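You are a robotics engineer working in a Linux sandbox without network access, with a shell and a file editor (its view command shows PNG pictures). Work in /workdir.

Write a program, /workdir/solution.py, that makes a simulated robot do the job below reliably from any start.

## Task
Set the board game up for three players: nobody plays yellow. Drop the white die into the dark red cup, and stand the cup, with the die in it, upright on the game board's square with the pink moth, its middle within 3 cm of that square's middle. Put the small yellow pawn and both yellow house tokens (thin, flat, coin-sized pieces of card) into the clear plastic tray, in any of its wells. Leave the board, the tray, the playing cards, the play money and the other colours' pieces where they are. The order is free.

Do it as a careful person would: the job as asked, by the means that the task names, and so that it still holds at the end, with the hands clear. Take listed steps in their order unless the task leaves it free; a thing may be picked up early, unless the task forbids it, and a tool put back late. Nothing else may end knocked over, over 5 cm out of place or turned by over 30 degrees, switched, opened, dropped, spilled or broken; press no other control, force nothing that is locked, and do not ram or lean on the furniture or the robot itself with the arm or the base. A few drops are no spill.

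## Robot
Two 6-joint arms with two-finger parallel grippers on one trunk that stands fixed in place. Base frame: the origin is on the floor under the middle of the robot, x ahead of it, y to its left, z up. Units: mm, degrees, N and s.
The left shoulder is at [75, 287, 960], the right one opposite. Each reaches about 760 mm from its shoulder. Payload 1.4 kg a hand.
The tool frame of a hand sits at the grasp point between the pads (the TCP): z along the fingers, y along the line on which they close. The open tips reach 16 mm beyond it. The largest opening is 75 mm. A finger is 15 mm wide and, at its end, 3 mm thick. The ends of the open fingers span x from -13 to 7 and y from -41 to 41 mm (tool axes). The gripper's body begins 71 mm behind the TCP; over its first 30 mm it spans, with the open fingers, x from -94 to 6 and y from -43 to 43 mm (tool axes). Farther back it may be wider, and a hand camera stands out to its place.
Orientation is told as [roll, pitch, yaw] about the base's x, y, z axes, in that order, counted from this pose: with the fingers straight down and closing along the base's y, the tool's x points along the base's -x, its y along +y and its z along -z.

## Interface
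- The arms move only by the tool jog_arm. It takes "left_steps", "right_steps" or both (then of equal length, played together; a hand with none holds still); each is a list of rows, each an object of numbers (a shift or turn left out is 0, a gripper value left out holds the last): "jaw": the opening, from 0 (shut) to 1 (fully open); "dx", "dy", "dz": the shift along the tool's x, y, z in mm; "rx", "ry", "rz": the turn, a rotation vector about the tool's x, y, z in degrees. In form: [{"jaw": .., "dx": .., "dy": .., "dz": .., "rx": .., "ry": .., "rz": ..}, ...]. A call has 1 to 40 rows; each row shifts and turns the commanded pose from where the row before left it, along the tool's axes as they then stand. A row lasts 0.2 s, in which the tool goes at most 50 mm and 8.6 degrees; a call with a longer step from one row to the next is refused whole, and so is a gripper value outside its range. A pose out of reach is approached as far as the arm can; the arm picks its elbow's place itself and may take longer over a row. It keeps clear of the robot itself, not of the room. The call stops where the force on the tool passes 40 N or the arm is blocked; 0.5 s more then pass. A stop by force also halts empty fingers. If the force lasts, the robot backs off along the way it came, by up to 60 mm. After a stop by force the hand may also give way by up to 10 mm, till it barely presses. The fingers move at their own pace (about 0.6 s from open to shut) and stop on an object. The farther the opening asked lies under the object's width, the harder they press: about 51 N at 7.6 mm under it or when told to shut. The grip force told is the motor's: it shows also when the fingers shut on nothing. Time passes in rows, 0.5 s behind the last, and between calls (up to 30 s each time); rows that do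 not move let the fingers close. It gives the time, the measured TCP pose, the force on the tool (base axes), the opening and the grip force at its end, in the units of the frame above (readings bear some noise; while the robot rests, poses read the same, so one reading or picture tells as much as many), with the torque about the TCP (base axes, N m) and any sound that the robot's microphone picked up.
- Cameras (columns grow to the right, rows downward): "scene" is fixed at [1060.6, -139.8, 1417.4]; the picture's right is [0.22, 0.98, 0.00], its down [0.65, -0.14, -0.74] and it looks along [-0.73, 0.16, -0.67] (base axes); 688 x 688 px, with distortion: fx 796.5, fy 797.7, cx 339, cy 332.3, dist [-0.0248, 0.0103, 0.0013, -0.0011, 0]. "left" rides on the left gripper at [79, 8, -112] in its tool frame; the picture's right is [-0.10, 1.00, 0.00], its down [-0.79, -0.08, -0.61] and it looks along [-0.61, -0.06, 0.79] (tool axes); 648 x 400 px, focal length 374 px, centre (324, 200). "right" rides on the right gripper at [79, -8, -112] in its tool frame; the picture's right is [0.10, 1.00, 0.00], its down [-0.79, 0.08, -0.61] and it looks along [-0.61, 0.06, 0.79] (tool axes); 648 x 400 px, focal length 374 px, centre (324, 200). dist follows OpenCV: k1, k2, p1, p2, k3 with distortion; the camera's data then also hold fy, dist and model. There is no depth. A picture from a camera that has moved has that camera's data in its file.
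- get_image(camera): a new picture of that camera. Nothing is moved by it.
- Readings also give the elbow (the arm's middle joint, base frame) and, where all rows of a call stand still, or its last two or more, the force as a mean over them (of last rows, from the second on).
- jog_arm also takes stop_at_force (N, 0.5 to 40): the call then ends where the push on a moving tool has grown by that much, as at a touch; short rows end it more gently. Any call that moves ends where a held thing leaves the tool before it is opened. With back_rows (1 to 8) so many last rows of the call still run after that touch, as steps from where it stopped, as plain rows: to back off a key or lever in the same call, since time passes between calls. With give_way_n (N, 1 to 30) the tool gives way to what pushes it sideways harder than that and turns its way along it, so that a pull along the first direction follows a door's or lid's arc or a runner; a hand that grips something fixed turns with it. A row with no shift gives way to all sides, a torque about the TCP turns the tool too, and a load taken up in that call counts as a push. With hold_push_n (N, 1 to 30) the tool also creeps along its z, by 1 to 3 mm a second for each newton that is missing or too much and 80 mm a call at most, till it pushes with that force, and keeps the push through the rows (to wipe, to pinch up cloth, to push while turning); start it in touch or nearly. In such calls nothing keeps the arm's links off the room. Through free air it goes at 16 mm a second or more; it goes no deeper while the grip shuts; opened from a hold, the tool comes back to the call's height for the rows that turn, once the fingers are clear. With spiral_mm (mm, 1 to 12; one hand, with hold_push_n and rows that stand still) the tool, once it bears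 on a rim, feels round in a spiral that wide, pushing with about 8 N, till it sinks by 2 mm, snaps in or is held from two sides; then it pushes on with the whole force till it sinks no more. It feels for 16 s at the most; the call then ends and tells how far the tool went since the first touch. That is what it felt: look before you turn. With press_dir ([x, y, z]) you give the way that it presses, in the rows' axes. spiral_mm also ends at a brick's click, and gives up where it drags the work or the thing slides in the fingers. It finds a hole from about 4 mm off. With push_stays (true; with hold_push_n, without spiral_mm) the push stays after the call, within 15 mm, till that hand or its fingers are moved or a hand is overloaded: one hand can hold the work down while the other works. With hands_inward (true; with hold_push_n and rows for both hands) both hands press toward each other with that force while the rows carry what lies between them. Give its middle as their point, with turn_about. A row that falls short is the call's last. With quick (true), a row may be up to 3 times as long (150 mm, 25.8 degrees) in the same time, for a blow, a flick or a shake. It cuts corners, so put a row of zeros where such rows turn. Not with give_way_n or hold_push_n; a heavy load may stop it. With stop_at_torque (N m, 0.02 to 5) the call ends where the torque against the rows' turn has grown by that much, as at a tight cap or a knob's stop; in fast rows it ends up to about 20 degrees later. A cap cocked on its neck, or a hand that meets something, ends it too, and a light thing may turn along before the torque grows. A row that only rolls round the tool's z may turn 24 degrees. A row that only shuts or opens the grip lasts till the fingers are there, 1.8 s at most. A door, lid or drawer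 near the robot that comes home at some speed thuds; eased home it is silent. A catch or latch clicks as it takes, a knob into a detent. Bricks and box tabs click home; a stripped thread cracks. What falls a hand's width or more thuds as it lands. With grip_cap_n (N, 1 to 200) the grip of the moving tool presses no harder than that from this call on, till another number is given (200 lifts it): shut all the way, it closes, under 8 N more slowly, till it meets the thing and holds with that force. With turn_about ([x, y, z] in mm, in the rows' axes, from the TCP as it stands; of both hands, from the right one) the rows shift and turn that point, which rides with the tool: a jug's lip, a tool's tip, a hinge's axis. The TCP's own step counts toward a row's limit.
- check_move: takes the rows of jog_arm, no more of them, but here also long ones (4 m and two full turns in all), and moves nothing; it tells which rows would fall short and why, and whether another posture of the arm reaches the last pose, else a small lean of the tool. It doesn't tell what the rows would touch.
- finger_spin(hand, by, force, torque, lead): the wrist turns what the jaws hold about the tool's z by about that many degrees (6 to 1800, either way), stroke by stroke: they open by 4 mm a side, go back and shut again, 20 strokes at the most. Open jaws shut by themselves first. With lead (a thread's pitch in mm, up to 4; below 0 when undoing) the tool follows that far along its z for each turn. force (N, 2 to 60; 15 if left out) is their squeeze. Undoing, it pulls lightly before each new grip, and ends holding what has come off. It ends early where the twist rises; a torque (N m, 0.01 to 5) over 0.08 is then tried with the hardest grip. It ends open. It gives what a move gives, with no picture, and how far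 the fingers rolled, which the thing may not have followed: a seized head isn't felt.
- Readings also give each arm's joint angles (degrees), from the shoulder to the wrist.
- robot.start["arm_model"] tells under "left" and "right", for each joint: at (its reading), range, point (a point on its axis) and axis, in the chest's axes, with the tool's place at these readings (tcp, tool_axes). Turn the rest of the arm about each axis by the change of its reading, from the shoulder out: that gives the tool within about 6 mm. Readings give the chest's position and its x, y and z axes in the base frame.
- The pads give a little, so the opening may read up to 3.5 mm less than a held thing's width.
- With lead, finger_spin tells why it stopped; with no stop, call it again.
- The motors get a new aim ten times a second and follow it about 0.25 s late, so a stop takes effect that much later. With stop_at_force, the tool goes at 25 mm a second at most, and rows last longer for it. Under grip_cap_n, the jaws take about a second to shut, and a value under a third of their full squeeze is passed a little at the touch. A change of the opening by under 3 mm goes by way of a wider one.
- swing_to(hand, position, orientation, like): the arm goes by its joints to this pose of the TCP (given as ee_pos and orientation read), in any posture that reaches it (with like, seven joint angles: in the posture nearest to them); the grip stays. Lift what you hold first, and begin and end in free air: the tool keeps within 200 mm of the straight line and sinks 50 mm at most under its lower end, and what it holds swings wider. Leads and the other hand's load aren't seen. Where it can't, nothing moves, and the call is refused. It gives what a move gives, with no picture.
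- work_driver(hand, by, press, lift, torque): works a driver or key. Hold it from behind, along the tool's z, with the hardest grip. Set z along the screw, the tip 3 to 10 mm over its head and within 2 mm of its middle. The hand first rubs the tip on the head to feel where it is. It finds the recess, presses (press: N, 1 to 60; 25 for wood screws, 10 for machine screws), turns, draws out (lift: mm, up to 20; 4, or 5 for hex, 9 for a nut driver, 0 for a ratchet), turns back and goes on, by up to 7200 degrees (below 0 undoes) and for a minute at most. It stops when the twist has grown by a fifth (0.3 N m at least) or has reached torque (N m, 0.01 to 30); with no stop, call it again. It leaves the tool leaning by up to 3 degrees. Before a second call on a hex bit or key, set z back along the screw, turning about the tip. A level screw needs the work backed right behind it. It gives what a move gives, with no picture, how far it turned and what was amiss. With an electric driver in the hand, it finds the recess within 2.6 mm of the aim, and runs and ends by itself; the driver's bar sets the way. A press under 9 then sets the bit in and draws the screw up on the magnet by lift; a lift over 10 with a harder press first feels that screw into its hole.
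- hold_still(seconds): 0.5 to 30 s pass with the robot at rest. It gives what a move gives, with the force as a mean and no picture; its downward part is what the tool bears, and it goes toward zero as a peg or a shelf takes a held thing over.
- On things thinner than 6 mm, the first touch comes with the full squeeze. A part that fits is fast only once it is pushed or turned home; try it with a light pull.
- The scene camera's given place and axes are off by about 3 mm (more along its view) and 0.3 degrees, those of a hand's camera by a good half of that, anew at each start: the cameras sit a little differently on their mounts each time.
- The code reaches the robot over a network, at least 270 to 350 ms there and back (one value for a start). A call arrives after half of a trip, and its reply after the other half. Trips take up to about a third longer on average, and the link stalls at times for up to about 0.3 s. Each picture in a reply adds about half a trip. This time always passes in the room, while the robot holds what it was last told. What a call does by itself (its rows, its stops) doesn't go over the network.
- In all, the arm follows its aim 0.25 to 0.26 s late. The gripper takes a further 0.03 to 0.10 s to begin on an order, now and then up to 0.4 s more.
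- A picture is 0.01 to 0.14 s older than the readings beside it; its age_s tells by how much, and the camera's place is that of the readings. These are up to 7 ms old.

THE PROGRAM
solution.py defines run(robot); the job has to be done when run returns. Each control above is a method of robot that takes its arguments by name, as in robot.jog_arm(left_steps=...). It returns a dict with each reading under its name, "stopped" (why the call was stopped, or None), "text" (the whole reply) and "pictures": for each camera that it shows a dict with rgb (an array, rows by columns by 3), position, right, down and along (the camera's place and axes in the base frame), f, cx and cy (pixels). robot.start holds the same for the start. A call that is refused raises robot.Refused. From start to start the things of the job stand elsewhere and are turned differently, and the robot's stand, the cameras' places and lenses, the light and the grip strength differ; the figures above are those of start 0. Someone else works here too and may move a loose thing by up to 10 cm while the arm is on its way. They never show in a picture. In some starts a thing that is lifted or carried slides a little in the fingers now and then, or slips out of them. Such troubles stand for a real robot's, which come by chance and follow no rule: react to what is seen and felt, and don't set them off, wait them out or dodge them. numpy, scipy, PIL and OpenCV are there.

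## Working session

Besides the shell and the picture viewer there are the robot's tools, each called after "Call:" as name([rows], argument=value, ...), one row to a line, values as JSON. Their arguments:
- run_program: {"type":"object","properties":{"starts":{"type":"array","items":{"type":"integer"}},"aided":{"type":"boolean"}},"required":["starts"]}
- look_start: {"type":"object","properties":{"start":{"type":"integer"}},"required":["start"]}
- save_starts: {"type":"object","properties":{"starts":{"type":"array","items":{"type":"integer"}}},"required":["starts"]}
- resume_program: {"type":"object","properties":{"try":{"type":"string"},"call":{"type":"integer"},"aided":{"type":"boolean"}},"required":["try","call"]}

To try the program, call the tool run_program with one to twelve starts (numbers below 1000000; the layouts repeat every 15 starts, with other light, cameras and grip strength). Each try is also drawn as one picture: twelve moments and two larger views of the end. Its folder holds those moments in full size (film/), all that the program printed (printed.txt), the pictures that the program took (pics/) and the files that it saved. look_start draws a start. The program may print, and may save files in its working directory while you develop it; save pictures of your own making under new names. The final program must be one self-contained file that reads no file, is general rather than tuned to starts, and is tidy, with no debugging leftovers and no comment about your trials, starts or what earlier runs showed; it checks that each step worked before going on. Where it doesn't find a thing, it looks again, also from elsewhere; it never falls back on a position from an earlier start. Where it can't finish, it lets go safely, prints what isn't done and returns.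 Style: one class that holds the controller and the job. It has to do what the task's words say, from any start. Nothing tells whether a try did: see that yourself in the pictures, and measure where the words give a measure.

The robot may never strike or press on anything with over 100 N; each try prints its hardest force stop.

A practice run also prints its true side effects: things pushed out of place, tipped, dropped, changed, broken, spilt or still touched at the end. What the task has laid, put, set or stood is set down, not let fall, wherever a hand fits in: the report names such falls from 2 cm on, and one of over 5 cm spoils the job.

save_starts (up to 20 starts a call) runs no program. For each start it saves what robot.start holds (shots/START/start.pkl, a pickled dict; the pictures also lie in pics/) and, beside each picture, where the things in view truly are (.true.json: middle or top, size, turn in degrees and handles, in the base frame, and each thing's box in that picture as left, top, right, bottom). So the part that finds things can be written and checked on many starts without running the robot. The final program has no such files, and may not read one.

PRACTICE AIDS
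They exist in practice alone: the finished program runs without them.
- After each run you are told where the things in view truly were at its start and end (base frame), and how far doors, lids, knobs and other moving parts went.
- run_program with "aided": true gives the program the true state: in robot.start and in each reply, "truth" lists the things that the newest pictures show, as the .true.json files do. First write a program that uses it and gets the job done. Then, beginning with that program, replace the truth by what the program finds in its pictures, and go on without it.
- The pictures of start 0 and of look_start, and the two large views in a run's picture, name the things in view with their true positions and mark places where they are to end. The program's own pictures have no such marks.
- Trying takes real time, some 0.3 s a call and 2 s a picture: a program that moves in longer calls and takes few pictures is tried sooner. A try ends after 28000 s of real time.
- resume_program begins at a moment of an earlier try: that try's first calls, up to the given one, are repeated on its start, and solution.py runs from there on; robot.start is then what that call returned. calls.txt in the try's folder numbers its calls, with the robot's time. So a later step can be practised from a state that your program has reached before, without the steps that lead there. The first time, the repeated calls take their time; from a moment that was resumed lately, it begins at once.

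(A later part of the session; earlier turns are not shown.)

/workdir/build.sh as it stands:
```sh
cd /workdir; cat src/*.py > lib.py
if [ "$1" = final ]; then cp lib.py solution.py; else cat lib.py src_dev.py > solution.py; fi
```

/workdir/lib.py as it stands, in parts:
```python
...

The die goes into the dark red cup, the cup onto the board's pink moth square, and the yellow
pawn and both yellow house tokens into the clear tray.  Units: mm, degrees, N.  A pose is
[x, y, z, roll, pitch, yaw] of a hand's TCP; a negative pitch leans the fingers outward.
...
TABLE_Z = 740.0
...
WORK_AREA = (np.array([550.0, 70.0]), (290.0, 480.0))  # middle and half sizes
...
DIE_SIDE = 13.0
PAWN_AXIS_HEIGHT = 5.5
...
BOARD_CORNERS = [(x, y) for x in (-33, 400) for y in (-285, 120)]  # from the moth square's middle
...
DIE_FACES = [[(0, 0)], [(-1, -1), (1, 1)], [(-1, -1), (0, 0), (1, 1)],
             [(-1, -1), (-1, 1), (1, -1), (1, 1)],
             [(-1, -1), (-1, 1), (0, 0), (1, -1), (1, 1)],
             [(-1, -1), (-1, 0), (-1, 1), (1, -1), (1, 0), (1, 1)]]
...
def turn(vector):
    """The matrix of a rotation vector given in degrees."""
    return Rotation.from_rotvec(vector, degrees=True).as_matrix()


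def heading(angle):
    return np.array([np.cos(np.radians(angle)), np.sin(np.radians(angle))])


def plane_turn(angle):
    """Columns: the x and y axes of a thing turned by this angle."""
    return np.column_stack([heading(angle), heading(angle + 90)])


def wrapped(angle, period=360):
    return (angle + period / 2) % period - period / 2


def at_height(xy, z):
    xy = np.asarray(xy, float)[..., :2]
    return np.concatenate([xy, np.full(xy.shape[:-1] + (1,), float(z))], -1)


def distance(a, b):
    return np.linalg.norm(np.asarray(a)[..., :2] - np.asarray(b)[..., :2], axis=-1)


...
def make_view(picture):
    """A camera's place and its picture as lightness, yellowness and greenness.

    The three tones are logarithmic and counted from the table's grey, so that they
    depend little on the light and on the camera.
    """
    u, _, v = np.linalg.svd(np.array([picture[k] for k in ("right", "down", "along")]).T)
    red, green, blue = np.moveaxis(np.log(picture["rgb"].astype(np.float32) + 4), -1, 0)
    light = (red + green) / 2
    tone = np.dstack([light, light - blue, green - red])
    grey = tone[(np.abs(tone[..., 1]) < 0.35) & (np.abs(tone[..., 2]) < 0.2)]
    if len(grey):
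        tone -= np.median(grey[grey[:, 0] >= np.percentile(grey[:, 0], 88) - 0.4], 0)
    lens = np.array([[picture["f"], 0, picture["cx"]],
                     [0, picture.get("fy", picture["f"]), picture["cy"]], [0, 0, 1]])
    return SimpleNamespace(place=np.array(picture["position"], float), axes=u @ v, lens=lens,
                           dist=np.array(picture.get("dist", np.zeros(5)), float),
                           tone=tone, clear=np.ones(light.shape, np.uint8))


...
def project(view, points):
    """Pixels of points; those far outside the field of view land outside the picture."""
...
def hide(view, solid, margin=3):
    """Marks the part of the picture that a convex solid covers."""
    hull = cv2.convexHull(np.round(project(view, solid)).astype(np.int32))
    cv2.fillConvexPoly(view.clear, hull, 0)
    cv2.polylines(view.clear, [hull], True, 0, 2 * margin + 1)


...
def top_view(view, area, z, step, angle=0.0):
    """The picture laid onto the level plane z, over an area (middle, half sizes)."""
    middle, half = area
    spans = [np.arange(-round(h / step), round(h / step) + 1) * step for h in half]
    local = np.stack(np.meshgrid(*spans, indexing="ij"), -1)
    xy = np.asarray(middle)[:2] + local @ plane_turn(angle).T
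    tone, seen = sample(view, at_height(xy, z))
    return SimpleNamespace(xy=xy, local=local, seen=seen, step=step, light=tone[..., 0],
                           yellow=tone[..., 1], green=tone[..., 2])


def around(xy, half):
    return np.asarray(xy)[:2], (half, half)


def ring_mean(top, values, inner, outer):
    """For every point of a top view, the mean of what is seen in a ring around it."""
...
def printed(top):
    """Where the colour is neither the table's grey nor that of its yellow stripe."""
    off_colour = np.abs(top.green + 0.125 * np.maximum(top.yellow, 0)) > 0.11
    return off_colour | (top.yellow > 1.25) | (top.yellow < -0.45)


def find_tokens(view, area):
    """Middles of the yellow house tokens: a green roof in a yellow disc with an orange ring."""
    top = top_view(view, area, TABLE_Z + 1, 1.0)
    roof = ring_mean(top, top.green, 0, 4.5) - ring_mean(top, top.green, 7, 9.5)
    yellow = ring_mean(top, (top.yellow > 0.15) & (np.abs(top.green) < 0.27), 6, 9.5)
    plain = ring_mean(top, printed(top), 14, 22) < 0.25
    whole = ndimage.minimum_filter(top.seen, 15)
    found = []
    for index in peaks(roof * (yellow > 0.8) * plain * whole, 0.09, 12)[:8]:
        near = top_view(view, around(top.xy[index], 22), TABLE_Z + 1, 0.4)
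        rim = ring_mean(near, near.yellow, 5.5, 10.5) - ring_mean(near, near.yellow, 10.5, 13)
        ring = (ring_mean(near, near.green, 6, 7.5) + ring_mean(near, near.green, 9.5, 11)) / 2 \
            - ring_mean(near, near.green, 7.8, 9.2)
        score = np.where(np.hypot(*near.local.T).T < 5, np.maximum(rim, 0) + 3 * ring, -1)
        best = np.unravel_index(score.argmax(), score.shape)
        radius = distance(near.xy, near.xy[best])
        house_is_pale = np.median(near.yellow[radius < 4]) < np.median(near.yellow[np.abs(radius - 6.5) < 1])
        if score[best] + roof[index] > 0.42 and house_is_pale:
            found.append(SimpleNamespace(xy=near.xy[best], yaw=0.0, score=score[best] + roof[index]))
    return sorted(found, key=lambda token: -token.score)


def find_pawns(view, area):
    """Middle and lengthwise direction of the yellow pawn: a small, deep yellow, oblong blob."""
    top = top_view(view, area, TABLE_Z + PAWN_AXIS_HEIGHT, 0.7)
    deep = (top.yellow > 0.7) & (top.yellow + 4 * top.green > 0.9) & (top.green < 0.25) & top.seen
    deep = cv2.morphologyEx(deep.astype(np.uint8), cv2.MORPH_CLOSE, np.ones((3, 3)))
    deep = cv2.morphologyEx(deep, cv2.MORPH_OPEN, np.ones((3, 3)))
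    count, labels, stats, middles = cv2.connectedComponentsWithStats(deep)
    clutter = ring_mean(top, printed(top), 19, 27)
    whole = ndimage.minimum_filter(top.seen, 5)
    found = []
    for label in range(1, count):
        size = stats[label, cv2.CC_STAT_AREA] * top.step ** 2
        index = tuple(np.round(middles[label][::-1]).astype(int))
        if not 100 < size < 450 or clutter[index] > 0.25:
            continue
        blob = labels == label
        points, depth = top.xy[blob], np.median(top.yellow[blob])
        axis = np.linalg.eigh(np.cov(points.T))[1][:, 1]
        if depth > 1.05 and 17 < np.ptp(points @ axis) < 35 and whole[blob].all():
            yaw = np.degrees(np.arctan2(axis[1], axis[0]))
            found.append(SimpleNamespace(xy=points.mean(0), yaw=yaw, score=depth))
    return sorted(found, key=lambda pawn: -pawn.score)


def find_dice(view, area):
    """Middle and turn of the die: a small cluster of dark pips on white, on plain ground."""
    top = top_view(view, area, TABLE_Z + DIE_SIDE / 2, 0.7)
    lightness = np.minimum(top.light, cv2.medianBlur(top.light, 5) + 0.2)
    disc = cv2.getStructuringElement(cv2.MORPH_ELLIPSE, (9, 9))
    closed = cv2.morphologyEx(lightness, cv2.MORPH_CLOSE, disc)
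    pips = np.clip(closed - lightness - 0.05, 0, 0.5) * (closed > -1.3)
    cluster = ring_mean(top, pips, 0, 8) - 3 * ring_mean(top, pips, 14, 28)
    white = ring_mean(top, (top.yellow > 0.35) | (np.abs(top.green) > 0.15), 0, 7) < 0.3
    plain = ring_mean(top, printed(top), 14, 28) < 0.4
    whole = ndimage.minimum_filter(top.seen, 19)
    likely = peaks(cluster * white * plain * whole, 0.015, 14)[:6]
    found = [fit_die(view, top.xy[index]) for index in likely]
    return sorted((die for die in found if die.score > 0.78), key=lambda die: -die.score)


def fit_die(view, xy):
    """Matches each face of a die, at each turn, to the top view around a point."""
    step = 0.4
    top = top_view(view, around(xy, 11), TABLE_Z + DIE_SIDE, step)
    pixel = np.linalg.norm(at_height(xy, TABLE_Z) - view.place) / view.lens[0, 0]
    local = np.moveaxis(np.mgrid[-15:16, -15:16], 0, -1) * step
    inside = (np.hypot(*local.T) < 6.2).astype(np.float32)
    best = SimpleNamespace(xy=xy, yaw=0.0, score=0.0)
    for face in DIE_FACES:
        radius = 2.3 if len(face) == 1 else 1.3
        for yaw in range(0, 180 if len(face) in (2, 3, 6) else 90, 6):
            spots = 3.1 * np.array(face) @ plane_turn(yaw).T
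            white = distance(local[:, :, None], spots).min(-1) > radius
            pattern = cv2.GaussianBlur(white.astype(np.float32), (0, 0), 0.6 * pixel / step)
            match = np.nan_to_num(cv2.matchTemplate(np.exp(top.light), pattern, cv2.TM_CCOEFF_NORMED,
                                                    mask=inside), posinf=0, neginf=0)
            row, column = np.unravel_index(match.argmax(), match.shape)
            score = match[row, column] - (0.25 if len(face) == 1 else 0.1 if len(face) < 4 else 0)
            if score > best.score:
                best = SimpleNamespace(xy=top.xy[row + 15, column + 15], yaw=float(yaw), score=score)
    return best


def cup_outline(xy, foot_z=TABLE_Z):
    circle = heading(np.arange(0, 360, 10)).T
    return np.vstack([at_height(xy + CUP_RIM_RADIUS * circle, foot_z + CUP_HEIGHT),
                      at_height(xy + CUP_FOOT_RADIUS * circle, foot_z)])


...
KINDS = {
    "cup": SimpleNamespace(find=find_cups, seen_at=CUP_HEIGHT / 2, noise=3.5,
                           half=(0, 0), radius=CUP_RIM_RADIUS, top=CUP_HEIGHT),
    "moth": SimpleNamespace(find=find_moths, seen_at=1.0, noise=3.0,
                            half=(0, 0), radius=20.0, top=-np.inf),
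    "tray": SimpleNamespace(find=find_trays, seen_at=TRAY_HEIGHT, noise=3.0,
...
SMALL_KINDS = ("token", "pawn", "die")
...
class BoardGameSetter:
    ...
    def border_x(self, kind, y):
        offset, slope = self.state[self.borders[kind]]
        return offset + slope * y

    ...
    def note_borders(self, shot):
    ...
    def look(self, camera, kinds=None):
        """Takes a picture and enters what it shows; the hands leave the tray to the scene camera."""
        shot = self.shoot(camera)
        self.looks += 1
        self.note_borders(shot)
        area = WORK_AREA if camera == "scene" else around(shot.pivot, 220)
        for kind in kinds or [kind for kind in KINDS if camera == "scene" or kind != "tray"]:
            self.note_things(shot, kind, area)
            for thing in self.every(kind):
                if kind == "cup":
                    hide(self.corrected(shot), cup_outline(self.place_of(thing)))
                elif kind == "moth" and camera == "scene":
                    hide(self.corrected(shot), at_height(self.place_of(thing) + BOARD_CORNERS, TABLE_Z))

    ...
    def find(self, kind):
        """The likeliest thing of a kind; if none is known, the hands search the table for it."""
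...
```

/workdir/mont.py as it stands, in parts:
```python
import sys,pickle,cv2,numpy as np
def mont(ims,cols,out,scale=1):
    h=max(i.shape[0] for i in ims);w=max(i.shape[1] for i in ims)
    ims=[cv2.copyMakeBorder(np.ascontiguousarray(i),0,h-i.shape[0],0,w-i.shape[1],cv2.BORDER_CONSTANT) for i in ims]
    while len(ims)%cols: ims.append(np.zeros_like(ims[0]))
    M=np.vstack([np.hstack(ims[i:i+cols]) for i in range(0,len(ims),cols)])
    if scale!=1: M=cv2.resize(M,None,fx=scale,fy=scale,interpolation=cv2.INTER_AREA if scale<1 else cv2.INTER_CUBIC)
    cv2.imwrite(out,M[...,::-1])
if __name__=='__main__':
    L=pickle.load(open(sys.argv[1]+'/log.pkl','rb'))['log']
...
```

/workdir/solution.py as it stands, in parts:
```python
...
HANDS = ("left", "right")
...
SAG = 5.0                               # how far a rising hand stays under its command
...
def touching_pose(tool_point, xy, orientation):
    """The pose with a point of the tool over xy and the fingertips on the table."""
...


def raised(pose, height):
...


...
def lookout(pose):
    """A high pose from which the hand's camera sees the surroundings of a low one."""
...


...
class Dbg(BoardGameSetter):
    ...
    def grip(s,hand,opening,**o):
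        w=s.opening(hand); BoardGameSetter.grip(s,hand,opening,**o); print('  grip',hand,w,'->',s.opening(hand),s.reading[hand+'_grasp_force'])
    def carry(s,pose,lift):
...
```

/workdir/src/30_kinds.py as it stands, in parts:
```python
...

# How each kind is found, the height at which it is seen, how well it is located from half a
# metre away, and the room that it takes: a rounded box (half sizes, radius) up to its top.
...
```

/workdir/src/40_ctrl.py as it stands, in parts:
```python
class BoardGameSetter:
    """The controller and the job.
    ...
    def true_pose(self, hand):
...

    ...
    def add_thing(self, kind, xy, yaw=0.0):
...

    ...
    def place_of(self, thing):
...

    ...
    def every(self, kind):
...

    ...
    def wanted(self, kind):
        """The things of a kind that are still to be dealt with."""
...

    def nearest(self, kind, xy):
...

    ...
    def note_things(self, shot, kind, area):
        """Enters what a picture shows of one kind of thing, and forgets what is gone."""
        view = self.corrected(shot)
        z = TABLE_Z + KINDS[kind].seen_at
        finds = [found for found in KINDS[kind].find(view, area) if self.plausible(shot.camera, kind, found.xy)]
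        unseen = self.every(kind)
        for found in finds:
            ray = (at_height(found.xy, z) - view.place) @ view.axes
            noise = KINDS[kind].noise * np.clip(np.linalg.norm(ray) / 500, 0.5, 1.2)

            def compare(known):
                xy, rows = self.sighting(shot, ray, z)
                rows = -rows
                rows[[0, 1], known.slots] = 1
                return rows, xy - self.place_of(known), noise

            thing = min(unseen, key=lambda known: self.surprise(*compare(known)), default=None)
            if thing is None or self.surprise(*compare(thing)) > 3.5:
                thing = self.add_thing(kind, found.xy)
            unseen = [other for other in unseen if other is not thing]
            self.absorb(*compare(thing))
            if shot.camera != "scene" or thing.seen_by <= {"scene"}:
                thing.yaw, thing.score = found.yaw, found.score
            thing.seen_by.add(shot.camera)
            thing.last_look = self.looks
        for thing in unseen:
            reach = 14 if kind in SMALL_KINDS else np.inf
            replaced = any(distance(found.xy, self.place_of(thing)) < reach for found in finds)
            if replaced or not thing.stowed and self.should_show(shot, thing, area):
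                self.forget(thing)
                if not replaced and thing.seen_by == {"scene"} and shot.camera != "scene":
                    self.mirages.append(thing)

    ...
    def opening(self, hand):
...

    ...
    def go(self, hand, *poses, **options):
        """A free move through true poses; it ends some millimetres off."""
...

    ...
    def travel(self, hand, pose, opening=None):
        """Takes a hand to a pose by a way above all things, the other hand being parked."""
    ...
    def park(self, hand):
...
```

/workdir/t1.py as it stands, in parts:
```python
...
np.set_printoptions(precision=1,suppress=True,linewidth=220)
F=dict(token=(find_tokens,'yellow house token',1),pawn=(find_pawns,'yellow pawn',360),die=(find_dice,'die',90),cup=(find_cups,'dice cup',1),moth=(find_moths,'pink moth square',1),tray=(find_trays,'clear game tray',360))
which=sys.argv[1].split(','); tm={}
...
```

View /workdir/v/m.png

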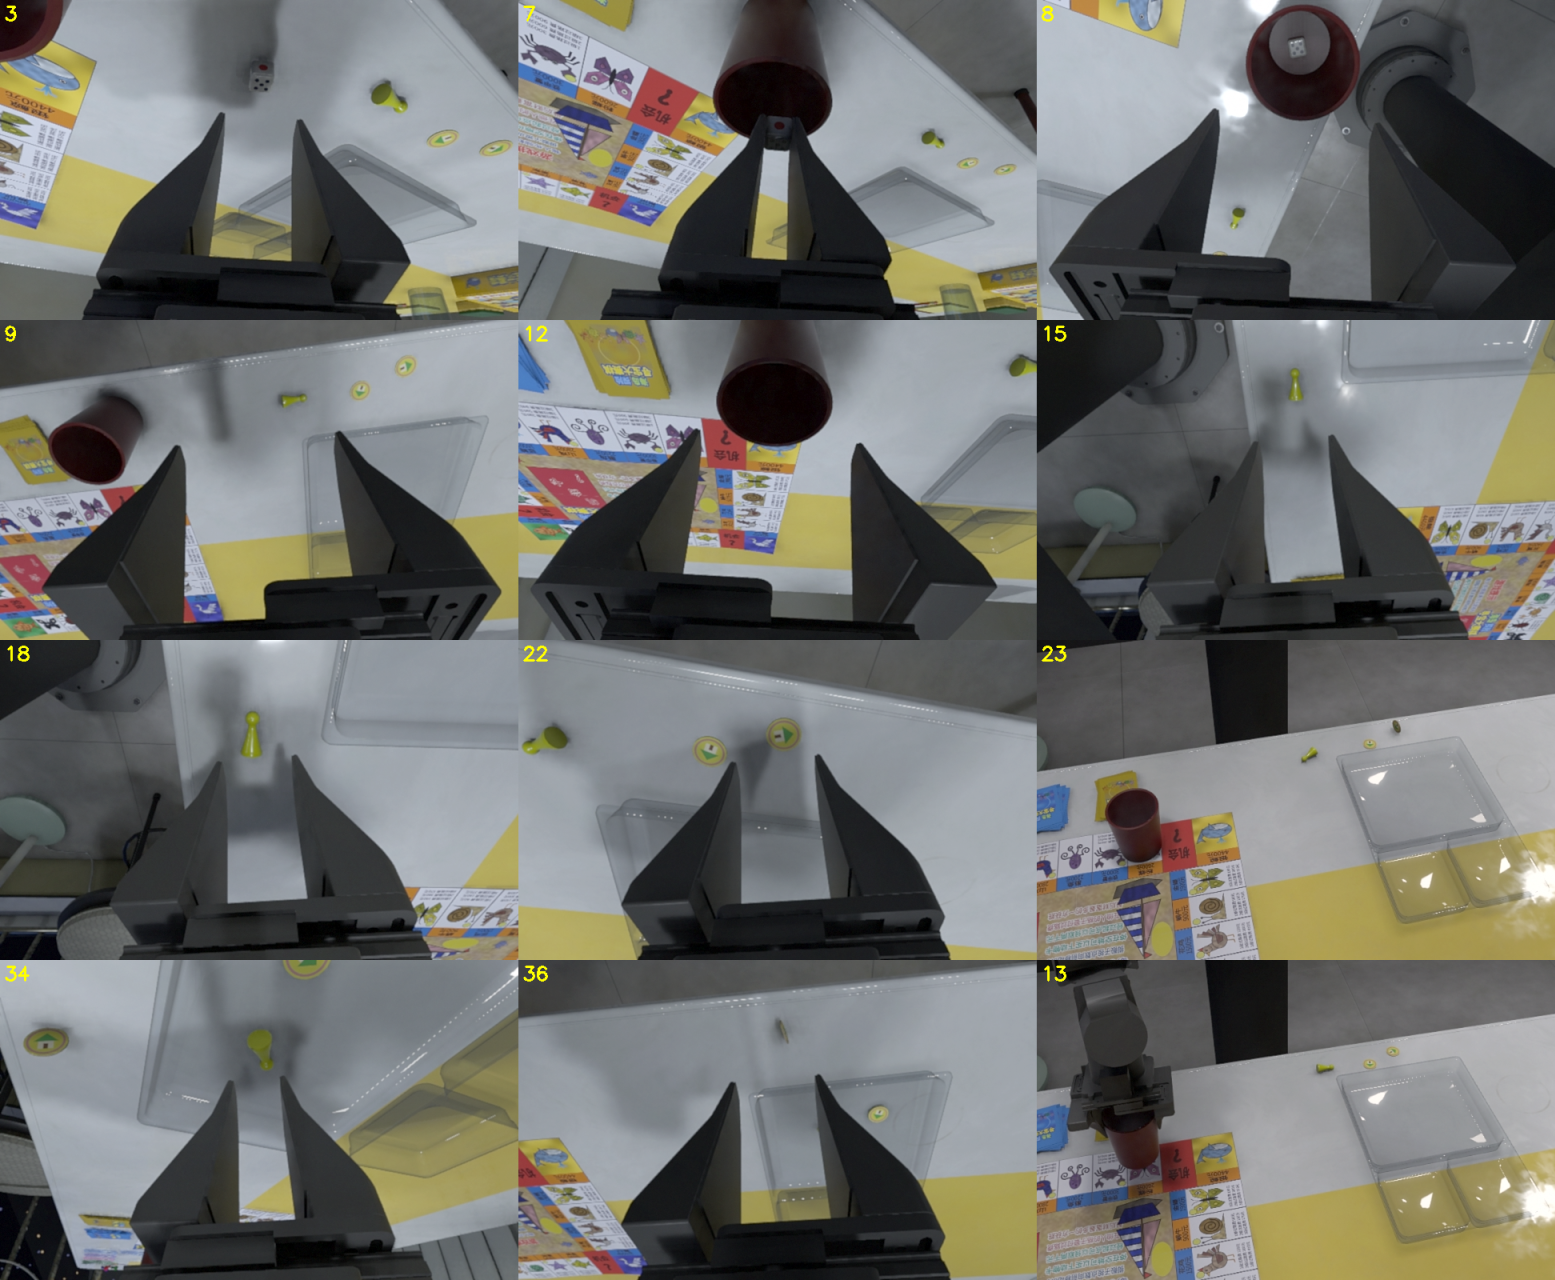

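```bash
cd /workdir && cat > lg.py <<'E'
import pickle,numpy as np,cv2
from lib import *
from mont import mont
np.set_printoptions(precision=2,suppress=True,linewidth=220)
def load(run): return pickle.load(open(f'runs/{run}/log.pkl','rb'))
def view_of(l):
    v=make_view(l['pic']); v.place=l['place']; v.axes=l['axes']; v.clear=l['clear'].copy(); return v
def crop(l,p,r=30,f=5):
    u=project(view_of(l),p).astype(int); im=np.pad(l['pic']['rgb'],((r,r),(r,r),(0,0)))
    u=np.clip(u,0,np.array(l['pic']['rgb'].shape[1::-1])-1)
    return cv2.resize((255*(im[u[1]:u[1]+2*r,u[0]:u[0]+2*r]/255.)**.75).astype(np.uint8),None,fx=f,fy=f,interpolation=cv2.INTER_CUBIC)
E
python3 - <<'E'
from lg import *
L=load('007_start0')
mont([crop(L[22],[406,163,750]),crop(L[33],[406,163,750]),crop(L[35],[406,163,750]),crop(L[2],[457,-27,750]),crop(L[7],[422,-140,750],50,3),crop(L[14],[422,45,745])],3,'v/m.png')
v=view_of(L[2]); print(fit_die(v,np.array([457,-27.])))
top=top_view(v,around([457,-27],40),TABLE_Z+6.5,.7); i=(57,57)
print('white',ring_mean(top,(top.yellow>0.35)|(np.abs(top.green)>0.15),0,7)[i],'plain',ring_mean(top,printed(top),14,28)[i],ndimage.minimum_filter(top.seen,19)[i],top.light[50:65:2,50:65:2])
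v=view_of(L[14]); top=top_view(v,around([422,45],40),TABLE_Z+5.5,.7)
print(top.yellow[45:70:3,35:80:3],top.green[45:70:3,35:80:3],top.light[45:70:3,35:80:3],sep='\n')
v=view_of(L[7]); print(fit_die(v,np.array([422,-140.])))
E
```

```text
namespace(xy=array([457., -25.]), yaw=30.0, score=np.float32(0.7768032))
white 0.11268683 plain -1.8006365e-18 True [[-1.35 -1.41 -2.09 -2.07 -1.76 -1.13 -1.1  -0.97]
 [-1.31 -1.2  -1.27 -1.34 -1.1  -1.07 -0.92 -0.74]
 [-1.33 -1.2  -1.12 -1.04 -0.95 -0.82 -0.91 -0.75]
 [-1.26 -1.21 -1.   -0.89 -0.91 -0.84 -0.76 -0.69]
 [-0.9  -1.1  -0.76 -0.89 -0.72 -0.76 -0.81 -0.82]
 [-1.21 -0.89 -0.84 -0.78 -0.76 -0.82 -0.82 -0.84]
 [-1.21 -1.11 -0.81 -0.86 -1.67 -2.42 -0.83 -0.88]
 [-1.18 -1.19 -0.87 -0.91 -1.11 -1.36 -0.85 -2.07]]
[[ 0.02  0.02  0.03  0.03  0.01  0.01  0.01 -0.   -0.    0.02  0.01  0.02  0.01  0.02  0.01]
 [ 0.01  0.01  0.32  0.78  0.47  0.19  0.06  0.01  0.    0.01  0.01  0.01  0.    0.01  0.01]
 [ 0.    0.04  0.77  1.14  1.91  1.77  1.15  0.57  0.3   0.12  0.04  0.04  0.27  0.5   0.25]
 [-0.    0.11  0.95  1.19  1.01  1.15  1.27  1.16  0.98  1.03  1.02  1.08  1.58  1.27  1.35]
 [ 0.    0.11  0.45  0.39  0.73  0.86  0.75  0.47  0.25  0.44  0.99  1.67  1.78  0.95  1.61]
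 [ 0.01  0.12  1.06  1.8   2.1   2.14  1.95  1.48  1.06  0.8   0.57  0.56  1.16  1.55  1.11]
 [ 0.    0.05  0.78  1.77  1.46  0.95  0.5   0.25  0.09  0.02  0.    0.01  0.09  0.23  0.1 ]
 [-0.    0.01  0.14  0.28  0.14  0.04  0.    0.01 -0.    0.   -0.    0.    0.   -0.01 -0.  ]
 [-0.    0.    0.01  0.   -0.    0.01 -0.    0.   -0.    0.01  0.    0.01 -0.    0.   -0.  ]]
[[-0.   -0.    0.    0.   -0.   -0.01  0.01 -0.    0.   -0.    0.02 -0.01 -0.01  0.   -0.  ]
 [ 0.   -0.01  0.02  0.03  0.02  0.    0.01 -0.   -0.   -0.   -0.   -0.01  0.01  0.   -0.  ]
 [-0.   -0.    0.02  0.03  0.04  0.03  0.03  0.02  0.01  0.02  0.01  0.02  0.02  0.03  0.02]
 [-0.    0.02  0.03  0.03  0.04  0.03  0.03  0.02  0.04  0.03  0.04  0.03  0.04  0.04  0.03]
 [ 0.    0.02  0.01  0.01  0.02  0.03  0.03  0.01 -0.    0.01  0.03  0.03  0.04  0.03  0.04]
 [ 0.    0.01  0.03  0.05  0.03  0.03  0.04  0.03  0.03  0.02  0.01  0.02  0.03  0.03  0.04]
 [ 0.01  0.01  0.03  0.03  0.04  0.04  0.04  0.02  0.    0.   -0.    0.02  0.    0.02 -0.01]
 [ 0.01 -0.    0.01  0.01 -0.01 -0.01 -0.    0.   -0.01  0.    0.    0.    0.   -0.01 -0.  ]
 [ 0.01 -0.    0.   -0.    0.    0.   -0.    0.    0.01  0.01 -0.   -0.01  0.01 -0.   -0.01]]
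[[-0.28 -0.32 -0.39 -0.46 -0.52 -0.56 -0.53 -0.54 -0.52 -0.47 -0.44 -0.4  -0.38 -0.34 -0.28]
 [-0.26 -0.3  -0.4  -0.5  -0.6  -0.59 -0.59 -0.52 -0.52 -0.5  -0.48 -0.44 -0.42 -0.4  -0.34]
 [-0.27 -0.31 -0.24 -0.17 -0.3  -0.38 -0.46 -0.5  -0.52 -0.51 -0.5  -0.45 -0.46 -0.43 -0.41]
 [-0.31 -0.33 -0.17 -0.17 -0.11 -0.13 -0.18 -0.21 -0.25 -0.32 -0.38 -0.44 -0.31 -0.15 -0.28]
 [-0.34 -0.35  0.13  0.26 -0.04 -0.04 -0.    0.11  0.36  0.11 -0.12 -0.24 -0.22  0.   -0.18]
 [-0.32 -0.35 -0.19 -0.18 -0.19 -0.19 -0.2  -0.25 -0.31 -0.38 -0.48 -0.53 -0.36 -0.2  -0.32]
 [-0.3  -0.3  -0.26 -0.27 -0.33 -0.41 -0.43 -0.46 -0.49 -0.47 -0.42 -0.44 -0.42 -0.38 -0.32]
 [-0.28 -0.3  -0.31 -0.38 -0.42 -0.44 -0.4  -0.39 -0.37 -0.36 -0.36 -0.39 -0.37 -0.29 -0.27]
 [-0.25 -0.26 -0.27 -0.26 -0.29 -0.33 -0.32 -0.31 -0.31 -0.28 -0.25 -0.26 -0.27 -0.27 -0.23]]
namespace(xy=array([ 426.8, -140.8]), yaw=30.0, score=np.float32(0.40902984))
```

View /workdir/v/m.png

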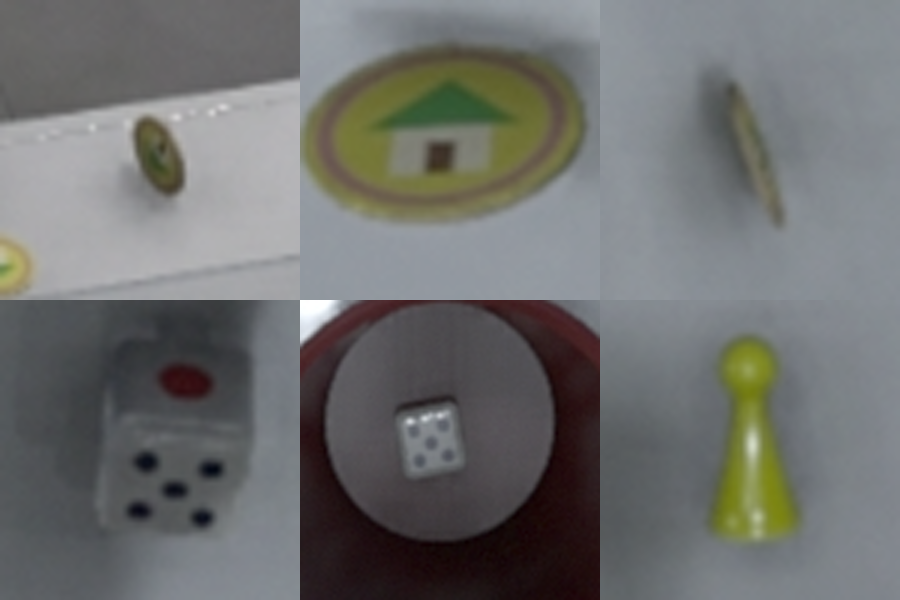

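```bash
cd /workdir && python3 - <<'E'
v=open('src/20_vision.py').read()
v=v.replace('''                           tone=tone, clear=np.ones(light.shape, np.uint8))''','''                           tone=tone, clear=np.ones(light.shape, np.uint8), stripe_x=-np.inf)''')
v=v.replace('''    return SimpleNamespace(xy=xy, local=local, seen=seen, step=step, light=tone[..., 0],
                           yellow=tone[..., 1], green=tone[..., 2])''','''    return SimpleNamespace(xy=xy, local=local, seen=seen, step=step, light=tone[..., 0], yellow=tone[..., 1],
                           green=tone[..., 2], on_stripe=xy[..., 0] > view.stripe_x - 5)''')
v=v.replace('''def find_tokens(view, area):''','''def clutter(top, inner, outer):
    """For every point of a top view, how much of a ring around it is not bare table."""
    return ring_mean(top, printed(top) | (top.yellow > 0.4) & ~top.on_stripe, inner, outer)


def blobs(top, mask):
    """Yields the connected parts of a mask that are wholly in sight: pixels and middle index."""
    count, labels, stats, middles = cv2.connectedComponentsWithStats(mask.astype(np.uint8))
    cut = set(labels[~ndimage.minimum_filter(top.seen, 5, mode="constant")])
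    for label in set(range(1, count)) - cut:
        if 15 < stats[label, cv2.CC_STAT_AREA] * top.step ** 2 < 600:
            yield labels == label, tuple(np.round(middles[label][::-1]).astype(int))


def find_tokens(view, area):''')
v=v.replace("plain = ring_mean(top, printed(top), 14, 22) < 0.25","plain = clutter(top, 14, 22) < 0.3")
v=v.replace("plain = ring_mean(top, printed(top), 14, 28) < 0.4","plain = clutter(top, 14, 28) < 0.4")
v=v.replace("if score[best] + roof[index] > 0.42 and house_is_pale:","if score[best] + roof[index] > 0.35 and house_is_pale:")
a=v.index('def find_pawns'); b=v.index('def find_dice')
v=v[:a]+'''def find_pawns(view, area):
    """The yellow pawn: a small, deep lemon blob of the pawn's outline."""
    top = top_view(view, area, TABLE_Z + PAWN_AXIS_HEIGHT, 0.7)
    ground = np.where(top.on_stripe, 1.1, 0.5)
    mask = ndimage.binary_closing((top.yellow > ground) & (top.green < 0.25), np.ones((4, 4)))
    lemon = top.yellow + 4 * top.green > 0.9
    plain = clutter(top, 19, 27) < 0.3
    found = []
    for blob, index in blobs(top, mask):
        if plain[index] and lemon[blob].sum() * top.step ** 2 > 50 and lemon[blob].mean() > 0.4:
            found.append(fit_pawn(view, top.xy[index], ground[index]))
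    return sorted((pawn for pawn in found if pawn.score > 0.6), key=lambda pawn: -pawn.score)


def pawn_solids(xy, yaw):
    """The lying pawn's cone and head; the yaw points from its foot to its head."""
    ring = heading(np.arange(0, 360, 30)).T
    cone = [(along, *(radius * point)) for along, radius in ((-13, 6.2), (5, 2)) for point in ring]
    head = [(9.3 + 3.7 * np.sin(arc), *(3.7 * np.cos(arc) * point))
            for arc in np.linspace(-1.4, 1.4, 5) for point in ring]
    lying = turn([0, 0, yaw]) @ turn([0, 6, 0])
    return [np.array(part) @ lying.T + at_height(xy, TABLE_Z + 4.8) for part in (cone, head)]


def fit_pawn(view, xy, ground):
    """Fits the pawn's outline to the yellow around a point; the score is their overlap."""
    step, z = 0.4, TABLE_Z + PAWN_AXIS_HEIGHT
    top = top_view(view, around(xy, 22), z, step)
    yellow = ndimage.grey_closing(np.clip((top.yellow - ground) / 0.6 + 0.5, 0, 1), 7)

    def overlap(guess):
        drawn = np.zeros(yellow.shape, np.uint8)
        for solid in pawn_solids(guess[:2], guess[2]):
            rays = solid - view.place
            shadow = view.place[:2] + rays[:, :2] * (z - view.place[2]) / rays[:, 2:]
            corners = np.round((shadow - top.xy[0, 0])[:, ::-1] / step * 16).astype(np.int32)
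            cv2.fillConvexPoly(drawn, cv2.convexHull(corners), 1, shift=4)
        shared = yellow[drawn > 0].sum()
        return shared / (drawn.sum() + yellow[radius < 17].sum() - shared)

    radius = distance(top.xy, xy)
    start = max((np.r_[xy + 2.5 * heading(yaw), yaw] for yaw in range(0, 360, 15)), key=overlap)
    best = minimize(lambda guess: -overlap(guess), start, method="Nelder-Mead", options={
        "initial_simplex": start + np.vstack([np.zeros(3), np.diag([1.5, 1.5, 8])]), "xatol": 0.2, "fatol": 0.002})
    return SimpleNamespace(xy=best.x[:2], yaw=best.x[2], score=-best.fun)


'''+v[b:]
a=v.index('def fit_die'); b=v.index('def cup_outline')
v=v[:a]+'''def fit_die(view, xy, reach=5, z=TABLE_Z + DIE_SIDE):
    """Matches each face of a die, at each turn, to the top view around a point."""
    step = 0.4
    top = top_view(view, around(xy, reach + 6), z, step)
    even = np.exp(top.light - cv2.GaussianBlur(top.light, (0, 0), 4 / step))
    pixel = np.linalg.norm(at_height(xy, z) - view.place) / view.lens[0, 0]
    local = np.moveaxis(np.mgrid[-15:16, -15:16], 0, -1) * step
    inside = (np.hypot(*local.T) < 6.0).astype(np.float32)
    best = SimpleNamespace(xy=xy, yaw=0.0, score=0.0)
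    for face in DIE_FACES:
        radius = 2.2 if len(face) == 1 else 1.2
        for yaw in range(0, 180 if len(face) in (2, 3, 6) else 90 if len(face) > 1 else 1, 6):
            spots = 3.1 * np.array(face) @ plane_turn(yaw).T
            white = distance(local[:, :, None], spots).min(-1) > radius
            pattern = cv2.GaussianBlur(white.astype(np.float32), (0, 0), 0.6 * pixel / step)
            match = np.nan_to_num(cv2.matchTemplate(even, pattern, cv2.TM_CCOEFF_NORMED, mask=inside),
                                  posinf=0, neginf=0)
            row, column = np.unravel_index(match.argmax(), match.shape)
            score = match[row, column] - (0.25 if len(face) == 1 else 0.1 if len(face) < 4 else 0)
            if score > best.score:
                best = SimpleNamespace(xy=top.xy[row + 15, column + 15], yaw=float(yaw), score=score)
    return best


'''+v[b:]
v=v.replace("if die.score > 0.78","if die.score > 0.66")
open('src/20_vision.py','w').write(v)
s=open('src/40_ctrl.py').read()
s=s.replace('''        self.note_borders(shot)
        area =''','''        self.note_borders(shot)
        shot.view.stripe_x = self.border_x("stripe", 0)
        area =''')
open('src/40_ctrl.py','w').write(s)
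E
sh build.sh
cat > t4.py <<'E'
# finders on logged pictures against truth: prints hits, misses, false finds
import sys,time
from lg import *
import lib
NAMES=dict(token='yellow house token',pawn='yellow pawn',die='die',cup='dice cup',moth='pink moth square',tray='clear game tray')
kinds=sys.argv[1].split(',')
for run in sys.argv[2:]:
    L=load(run)
    for kind in kinds:
        out=[]
        for i,l in enumerate(L):
            v=view_of(l); T=l['truth']['things'] if isinstance(l['truth'],dict) else l['truth']
            if T is None: continue
            m=[t for t in (L[0]['truth']['things'] if isinstance(L[0]['truth'],dict) else L[0]['truth']) if t['name']==NAMES['moth']][0]['top']
            v.stripe_x=m[0]+84.5
            if l['cam']=='scene' and kind in SMALL_KINDS: hide(v,at_height(np.array(m[:2])+BOARD_CORNERS,TABLE_Z))
            area=WORK_AREA if l['cam']=='scene' else around(v.place+v.axes[:,2]*130,220)
            P=[t for t in T if t['name']==NAMES[kind]]; F=[f for f in KINDS[kind].find(v,area) if f.xy[0]>m[0]-185]; s=''
            for t in P:
                c=np.array(t.get('centre',t.get('top'))); f=[f for f in F if distance(f.xy,c)<20]
                vis=top_view(v,around(c,14),c[2],2.).seen.all()
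                per=dict(pawn=360,die=90,tray=360).get(kind)
                if f: s+=f" {f[0].score:.2f}"+(f"/{wrapped(f[0].yaw-t['yaw'],per):.0f}" if per else ''); F=[g for g in F if g is not f[0]]
                elif vis and c[2]<760+25*(kind=='cup'): s+=' MISS'
            s+=''.join(f' FALSE{f.xy.round()}{f.score:.2f}' for f in F)
            if s: out.append(f"{i+1}{l['cam'][0]}:{s}")
        print(run,kind,' |'.join(out))
E
python3 t4.py pawn,die,token 007_start0; python3 t1.py pawn,die | cut -c1-200
```

```text
007_start0 pawn 1s: 0.79/-180 |2r: 0.85/177 |3r: 0.91/178 |4s: 0.79/180 |5r: 0.85/179 |6r: 0.91/178 |7r: 0.85/178 |8r: 0.83/180 |9l: 0.85/-177 |10s: 0.79/178 |11r: 0.85/178 |13s: 0.79/179 |14s: 0.79/179 |15l: 0.89/180 |16s: 0.79/180 |17l: 0.87/179 |18l: 0.92/-180 |19s: 0.85/-84 |20s: 0.85/-84 |21l: 0.87/-86 |22l: 0.92/-85 |23s: 0.85/-84 |24l: 0.84/-85 |25l: 0.89/-86 |26s: 0.84/-84 |27s: 0.85/-84 |29s: 0.86/-83 |30s: 0.85/-84 |31l: 0.90/-85 |32l: 0.91/-84 |34l: 0.88/-86 |35s: MISS |37s: MISS |38s: MISS |39s: MISS |40s: MISS |41s: MISS |42s: MISS
007_start0 die 1s: 0.77/0 |2r: 0.76/0 FALSE[ 592. -129.]0.66 |3r: 0.85/0 |4s: 0.78/0 |5r: 0.81/0 FALSE[ 601. -114.]0.70 |6r: 0.88/0 |8r: MISS |9l: MISS |10s: MISS |12r: FALSE[ 597. -123.]0.66 |13s: FALSE[ 386. -310.]0.67 |14s: FALSE[462.  57.]0.67 |19s: FALSE[462.  57.]0.69 |20s: FALSE[462.  57.]0.73 |21l: FALSE[434.  20.]0.67 |26s: FALSE[463. 131.]0.68 |29s: FALSE[461. 132.]0.72 |30s: FALSE[462. 132.]0.68 |33s: FALSE[459. 254.]0.80
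007_start0 token 1s: 0.68 0.65 |2r: 0.77 0.72 |3r: 0.94 |4s: 0.67 0.64 |5r: 0.78 0.78 |6r: 0.95 |9l: 0.85 0.88 |10s: 0.66 0.65 |13s: 0.66 0.65 |14s: 0.66 0.64 |16s: 0.68 0.63 |19s: 0.67 0.64 |20s: 0.67 0.63 |21l: 0.91 0.94 |22l: 1.19 1.26 |23s: 0.67 MISS |24l: 0.98 |25l: 1.26 |26s: MISS |27s: MISS |28l: 1.31 |29s: 0.64 MISS |30s: 0.63 MISS |33s: 0.62 MISS |34l: 0.73 |35s: 0.61 MISS |36l: 0.76 MISS |37s: 0.61 MISS |38s: 0.60 MISS |39s: 0.60 MISS |40s: 0.61 MISS |41s: 0.60 MISS |42s: 0.61 MISS
0 | pawn COUNT | die [-0.5  0.3] 0 s0.79
1 | pawn COUNT | die COUNT [ 0.3 -0.2] -1 s0.80 [ 277.6 -128.6] 17 s0.78 [  30.4 -231.4] -25 s0.67
2 | pawn COUNT | die COUNT [-102.7 -410. ] -4 s0.76 [ 122.2 -309.4] 38 s0.71
3 | pawn COUNT | die COUNT [-0.7  0.7] -1 s0.86 [305.8 -91.1] -19 s0.78 [102. -96.] 23 s0.71 [  53.3 -194. ] 23 s0.69
4 | pawn COUNT | die COUNT [-109.4 -445.2] -33 s0.77 [-110.5 -445.6] -33 s0.76 [-113.6 -446.4] -27 s0.76 [35.7  9.3] -33 s0.71 [-0.4  0.6] -3 s0.70
5 | pawn COUNT | die [ 153.8 -285.9] -23 s0.69
6 | pawn COUNT | die COUNT [-0.1  1.2] -5 s0.77 [-144.6 -279.7] 31 s0.67 [ -88.6 -304.5] 7 s0.66
7 | pawn COUNT | die COUNT [-0.5  0.6] -2 s0.82 [ 282.8 -165.4] 10 s0.72
8 | pawn COUNT | die COUNT [0.7 0.4] 1 s0.83 [341.1 -70.7] 7 s0.75 [  40.3 -178.2] -35 s0.73
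9 | pawn COUNT | die COUNT [-0.6  0.7] -1 s0.81 [ 312.8 -100.7] -31 s0.71 [11.2 64. ] 17 s0.66
10 | pawn COUNT | die COUNT
11 | pawn COUNT | die COUNT [298.2 -40.8] 5 s0.76 [340.1 -34.9] -1 s0.71
12 | pawn COUNT | die [-0.5  0.6] -2 s0.77
13 | pawn [0.8 0.8] -179 s0.62 | die COUNT [0.4 1. ] 1 s0.80 [341.  -75.4] -23 s0.72 [ 427.8 -188.2] -29 s0.71 [39.4 88. ] 31 s0.68
14 | pawn COUNT | die COUNT [-0.2  1.9] -1 s0.80 [ -70.4 -224.7] -43 s0.70 [193.3 162.7] -31 s0.70
{'pawn': 0.91, 'die': 3.06}
```

```bash
cd /workdir && cat > exp1.py <<'E'


class X(Dbg):
    def look(s,camera,kinds=None): BoardGameSetter.look(s,camera,kinds)
    def shoot(s,camera):
        import io,contextlib
        with contextlib.redirect_stdout(io.StringIO()): return Dbg.shoot(s,camera)
    def lower(s,*a): return BoardGameSetter.lower(s,*a)
    def grip(s,*a,**k): return BoardGameSetter.grip(s,*a,**k)
    def trial(s,h,pose,over,press,force,hold_force,opening):
        s.lower(h,pose,over,press); z=s.true_pose(h)[2]
        W=[]
        try:
            s.grip(h,0,grip_cap_n=force); W.append((s.opening(h),s.reading[h+'_grasp_force']))
            at=s.true_pose(h)
            s.go(h,raised(at,12+SAG),stride=8,grip_cap_n=hold_force); W.append((s.opening(h),s.reading[h+'_grasp_force']))
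            for k in range(2):
                s.reading=s.robot.hold_still(seconds=5); W.append(s.opening(h))
        except Setback as e: W.append(('STOP',str(e)[20:40],s.opening(h)))
        print(f'z{z:.1f}',W)
        flat=s.opening(h)<3
        s.lower(h,raised(pose+[0,0,0,20*flat,0,0],2*flat),8,0)
        s.grip(h,opening); s.go(h,raised(pose,33),stride=8)
def run(robot):
    s=X(robot); h='left'
    for k in HANDS: s.park(k)
    s.look('scene')
    try:
        t=max(s.wanted('token'),key=lambda t:s.place_of(t)[1]); xy=s.place_of(t)
        pose=touching_pose((0,0,16),xy,(0,0,0)); s.travel(h,lookout(pose),38); s.look(h); s.travel(h,raised(pose,30),38)
        for force,hf,press in [(10,10,7),(5,5,7),(10,3,7),(5,5,3),(10,10,3),(20,20,7),(5,5,0),(10,10,12)]*2:
            s.look(h,['token']); xy=s.place_of(s.nearest('token',xy)); pose=touching_pose((0,0,16),xy,(0,0,0))
            print('token',force,hf,press,xy,end=' '); s.trial(h,pose,13,press,force,hf,38)
    except Setback as e: print(e)
    try:
        xy=s.place_of(s.find('pawn'))
        for mode,force in [('long',10),('base',10),('neck',10),('mid',5),('long',5),('base',5),('neck',5),('long',20),('base',20),('neck',20)]:
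            for stage in range(2):
                p=s.nearest('pawn',xy); xy=s.place_of(p)
                yaw=wrapped(p.yaw+90,180) if mode=='long' else wrapped(p.yaw+45,180)-45
                pose=touching_pose((-1,0,10),xy+dict(long=0,base=-11,neck=5,mid=0)[mode]*heading(p.yaw),(0,0,yaw))
                if stage==0: s.travel(h,raised(pose,33),42); s.look(h,['pawn'])
            print('pawn',mode,force,xy,round(p.yaw),end=' '); s.trial(h,pose,17,3,force,force,42); s.look(h,['pawn'])
    except Setback as e: print(e)
    pickle.dump(s.log,open('log.pkl','wb'))
E
python3 - <<'E'
s=open('/workdir/src/30_kinds.py').read()
for k,v in dict(find_cups=.6,find_moths=.35,find_trays=.5,find_tokens=.42,find_pawns=.7,find_dice=.76).items():
    s=s.replace(f'find={k},',f'find={k}, sure={v},')
s=s.replace("# How each kind is found, the height","# How each kind is found, the score that an unexpected find needs, the height")
open('/workdir/src/30_kinds.py','w').write(s)
s=open('/workdir/src/40_ctrl.py').read()
s=s.replace('''                thing = self.add_thing(kind, found.xy)
            unseen''','''                if found.score < KINDS[kind].sure:
                    continue
                thing = self.add_thing(kind, found.xy)
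            seen.append(thing)
            unseen''')
s=s.replace("        unseen = self.every(kind)\n","        seen, unseen = [], self.every(kind)\n")
s=s.replace("any(distance(found.xy, self.place_of(thing)) < reach for found in finds)","any(distance(self.place_of(other), self.place_of(thing)) < reach for other in seen)")
open('/workdir/src/40_ctrl.py','w').write(s)
E
sh build.sh; cat exp1.py >> solution.py
```

```text
(no output)
```

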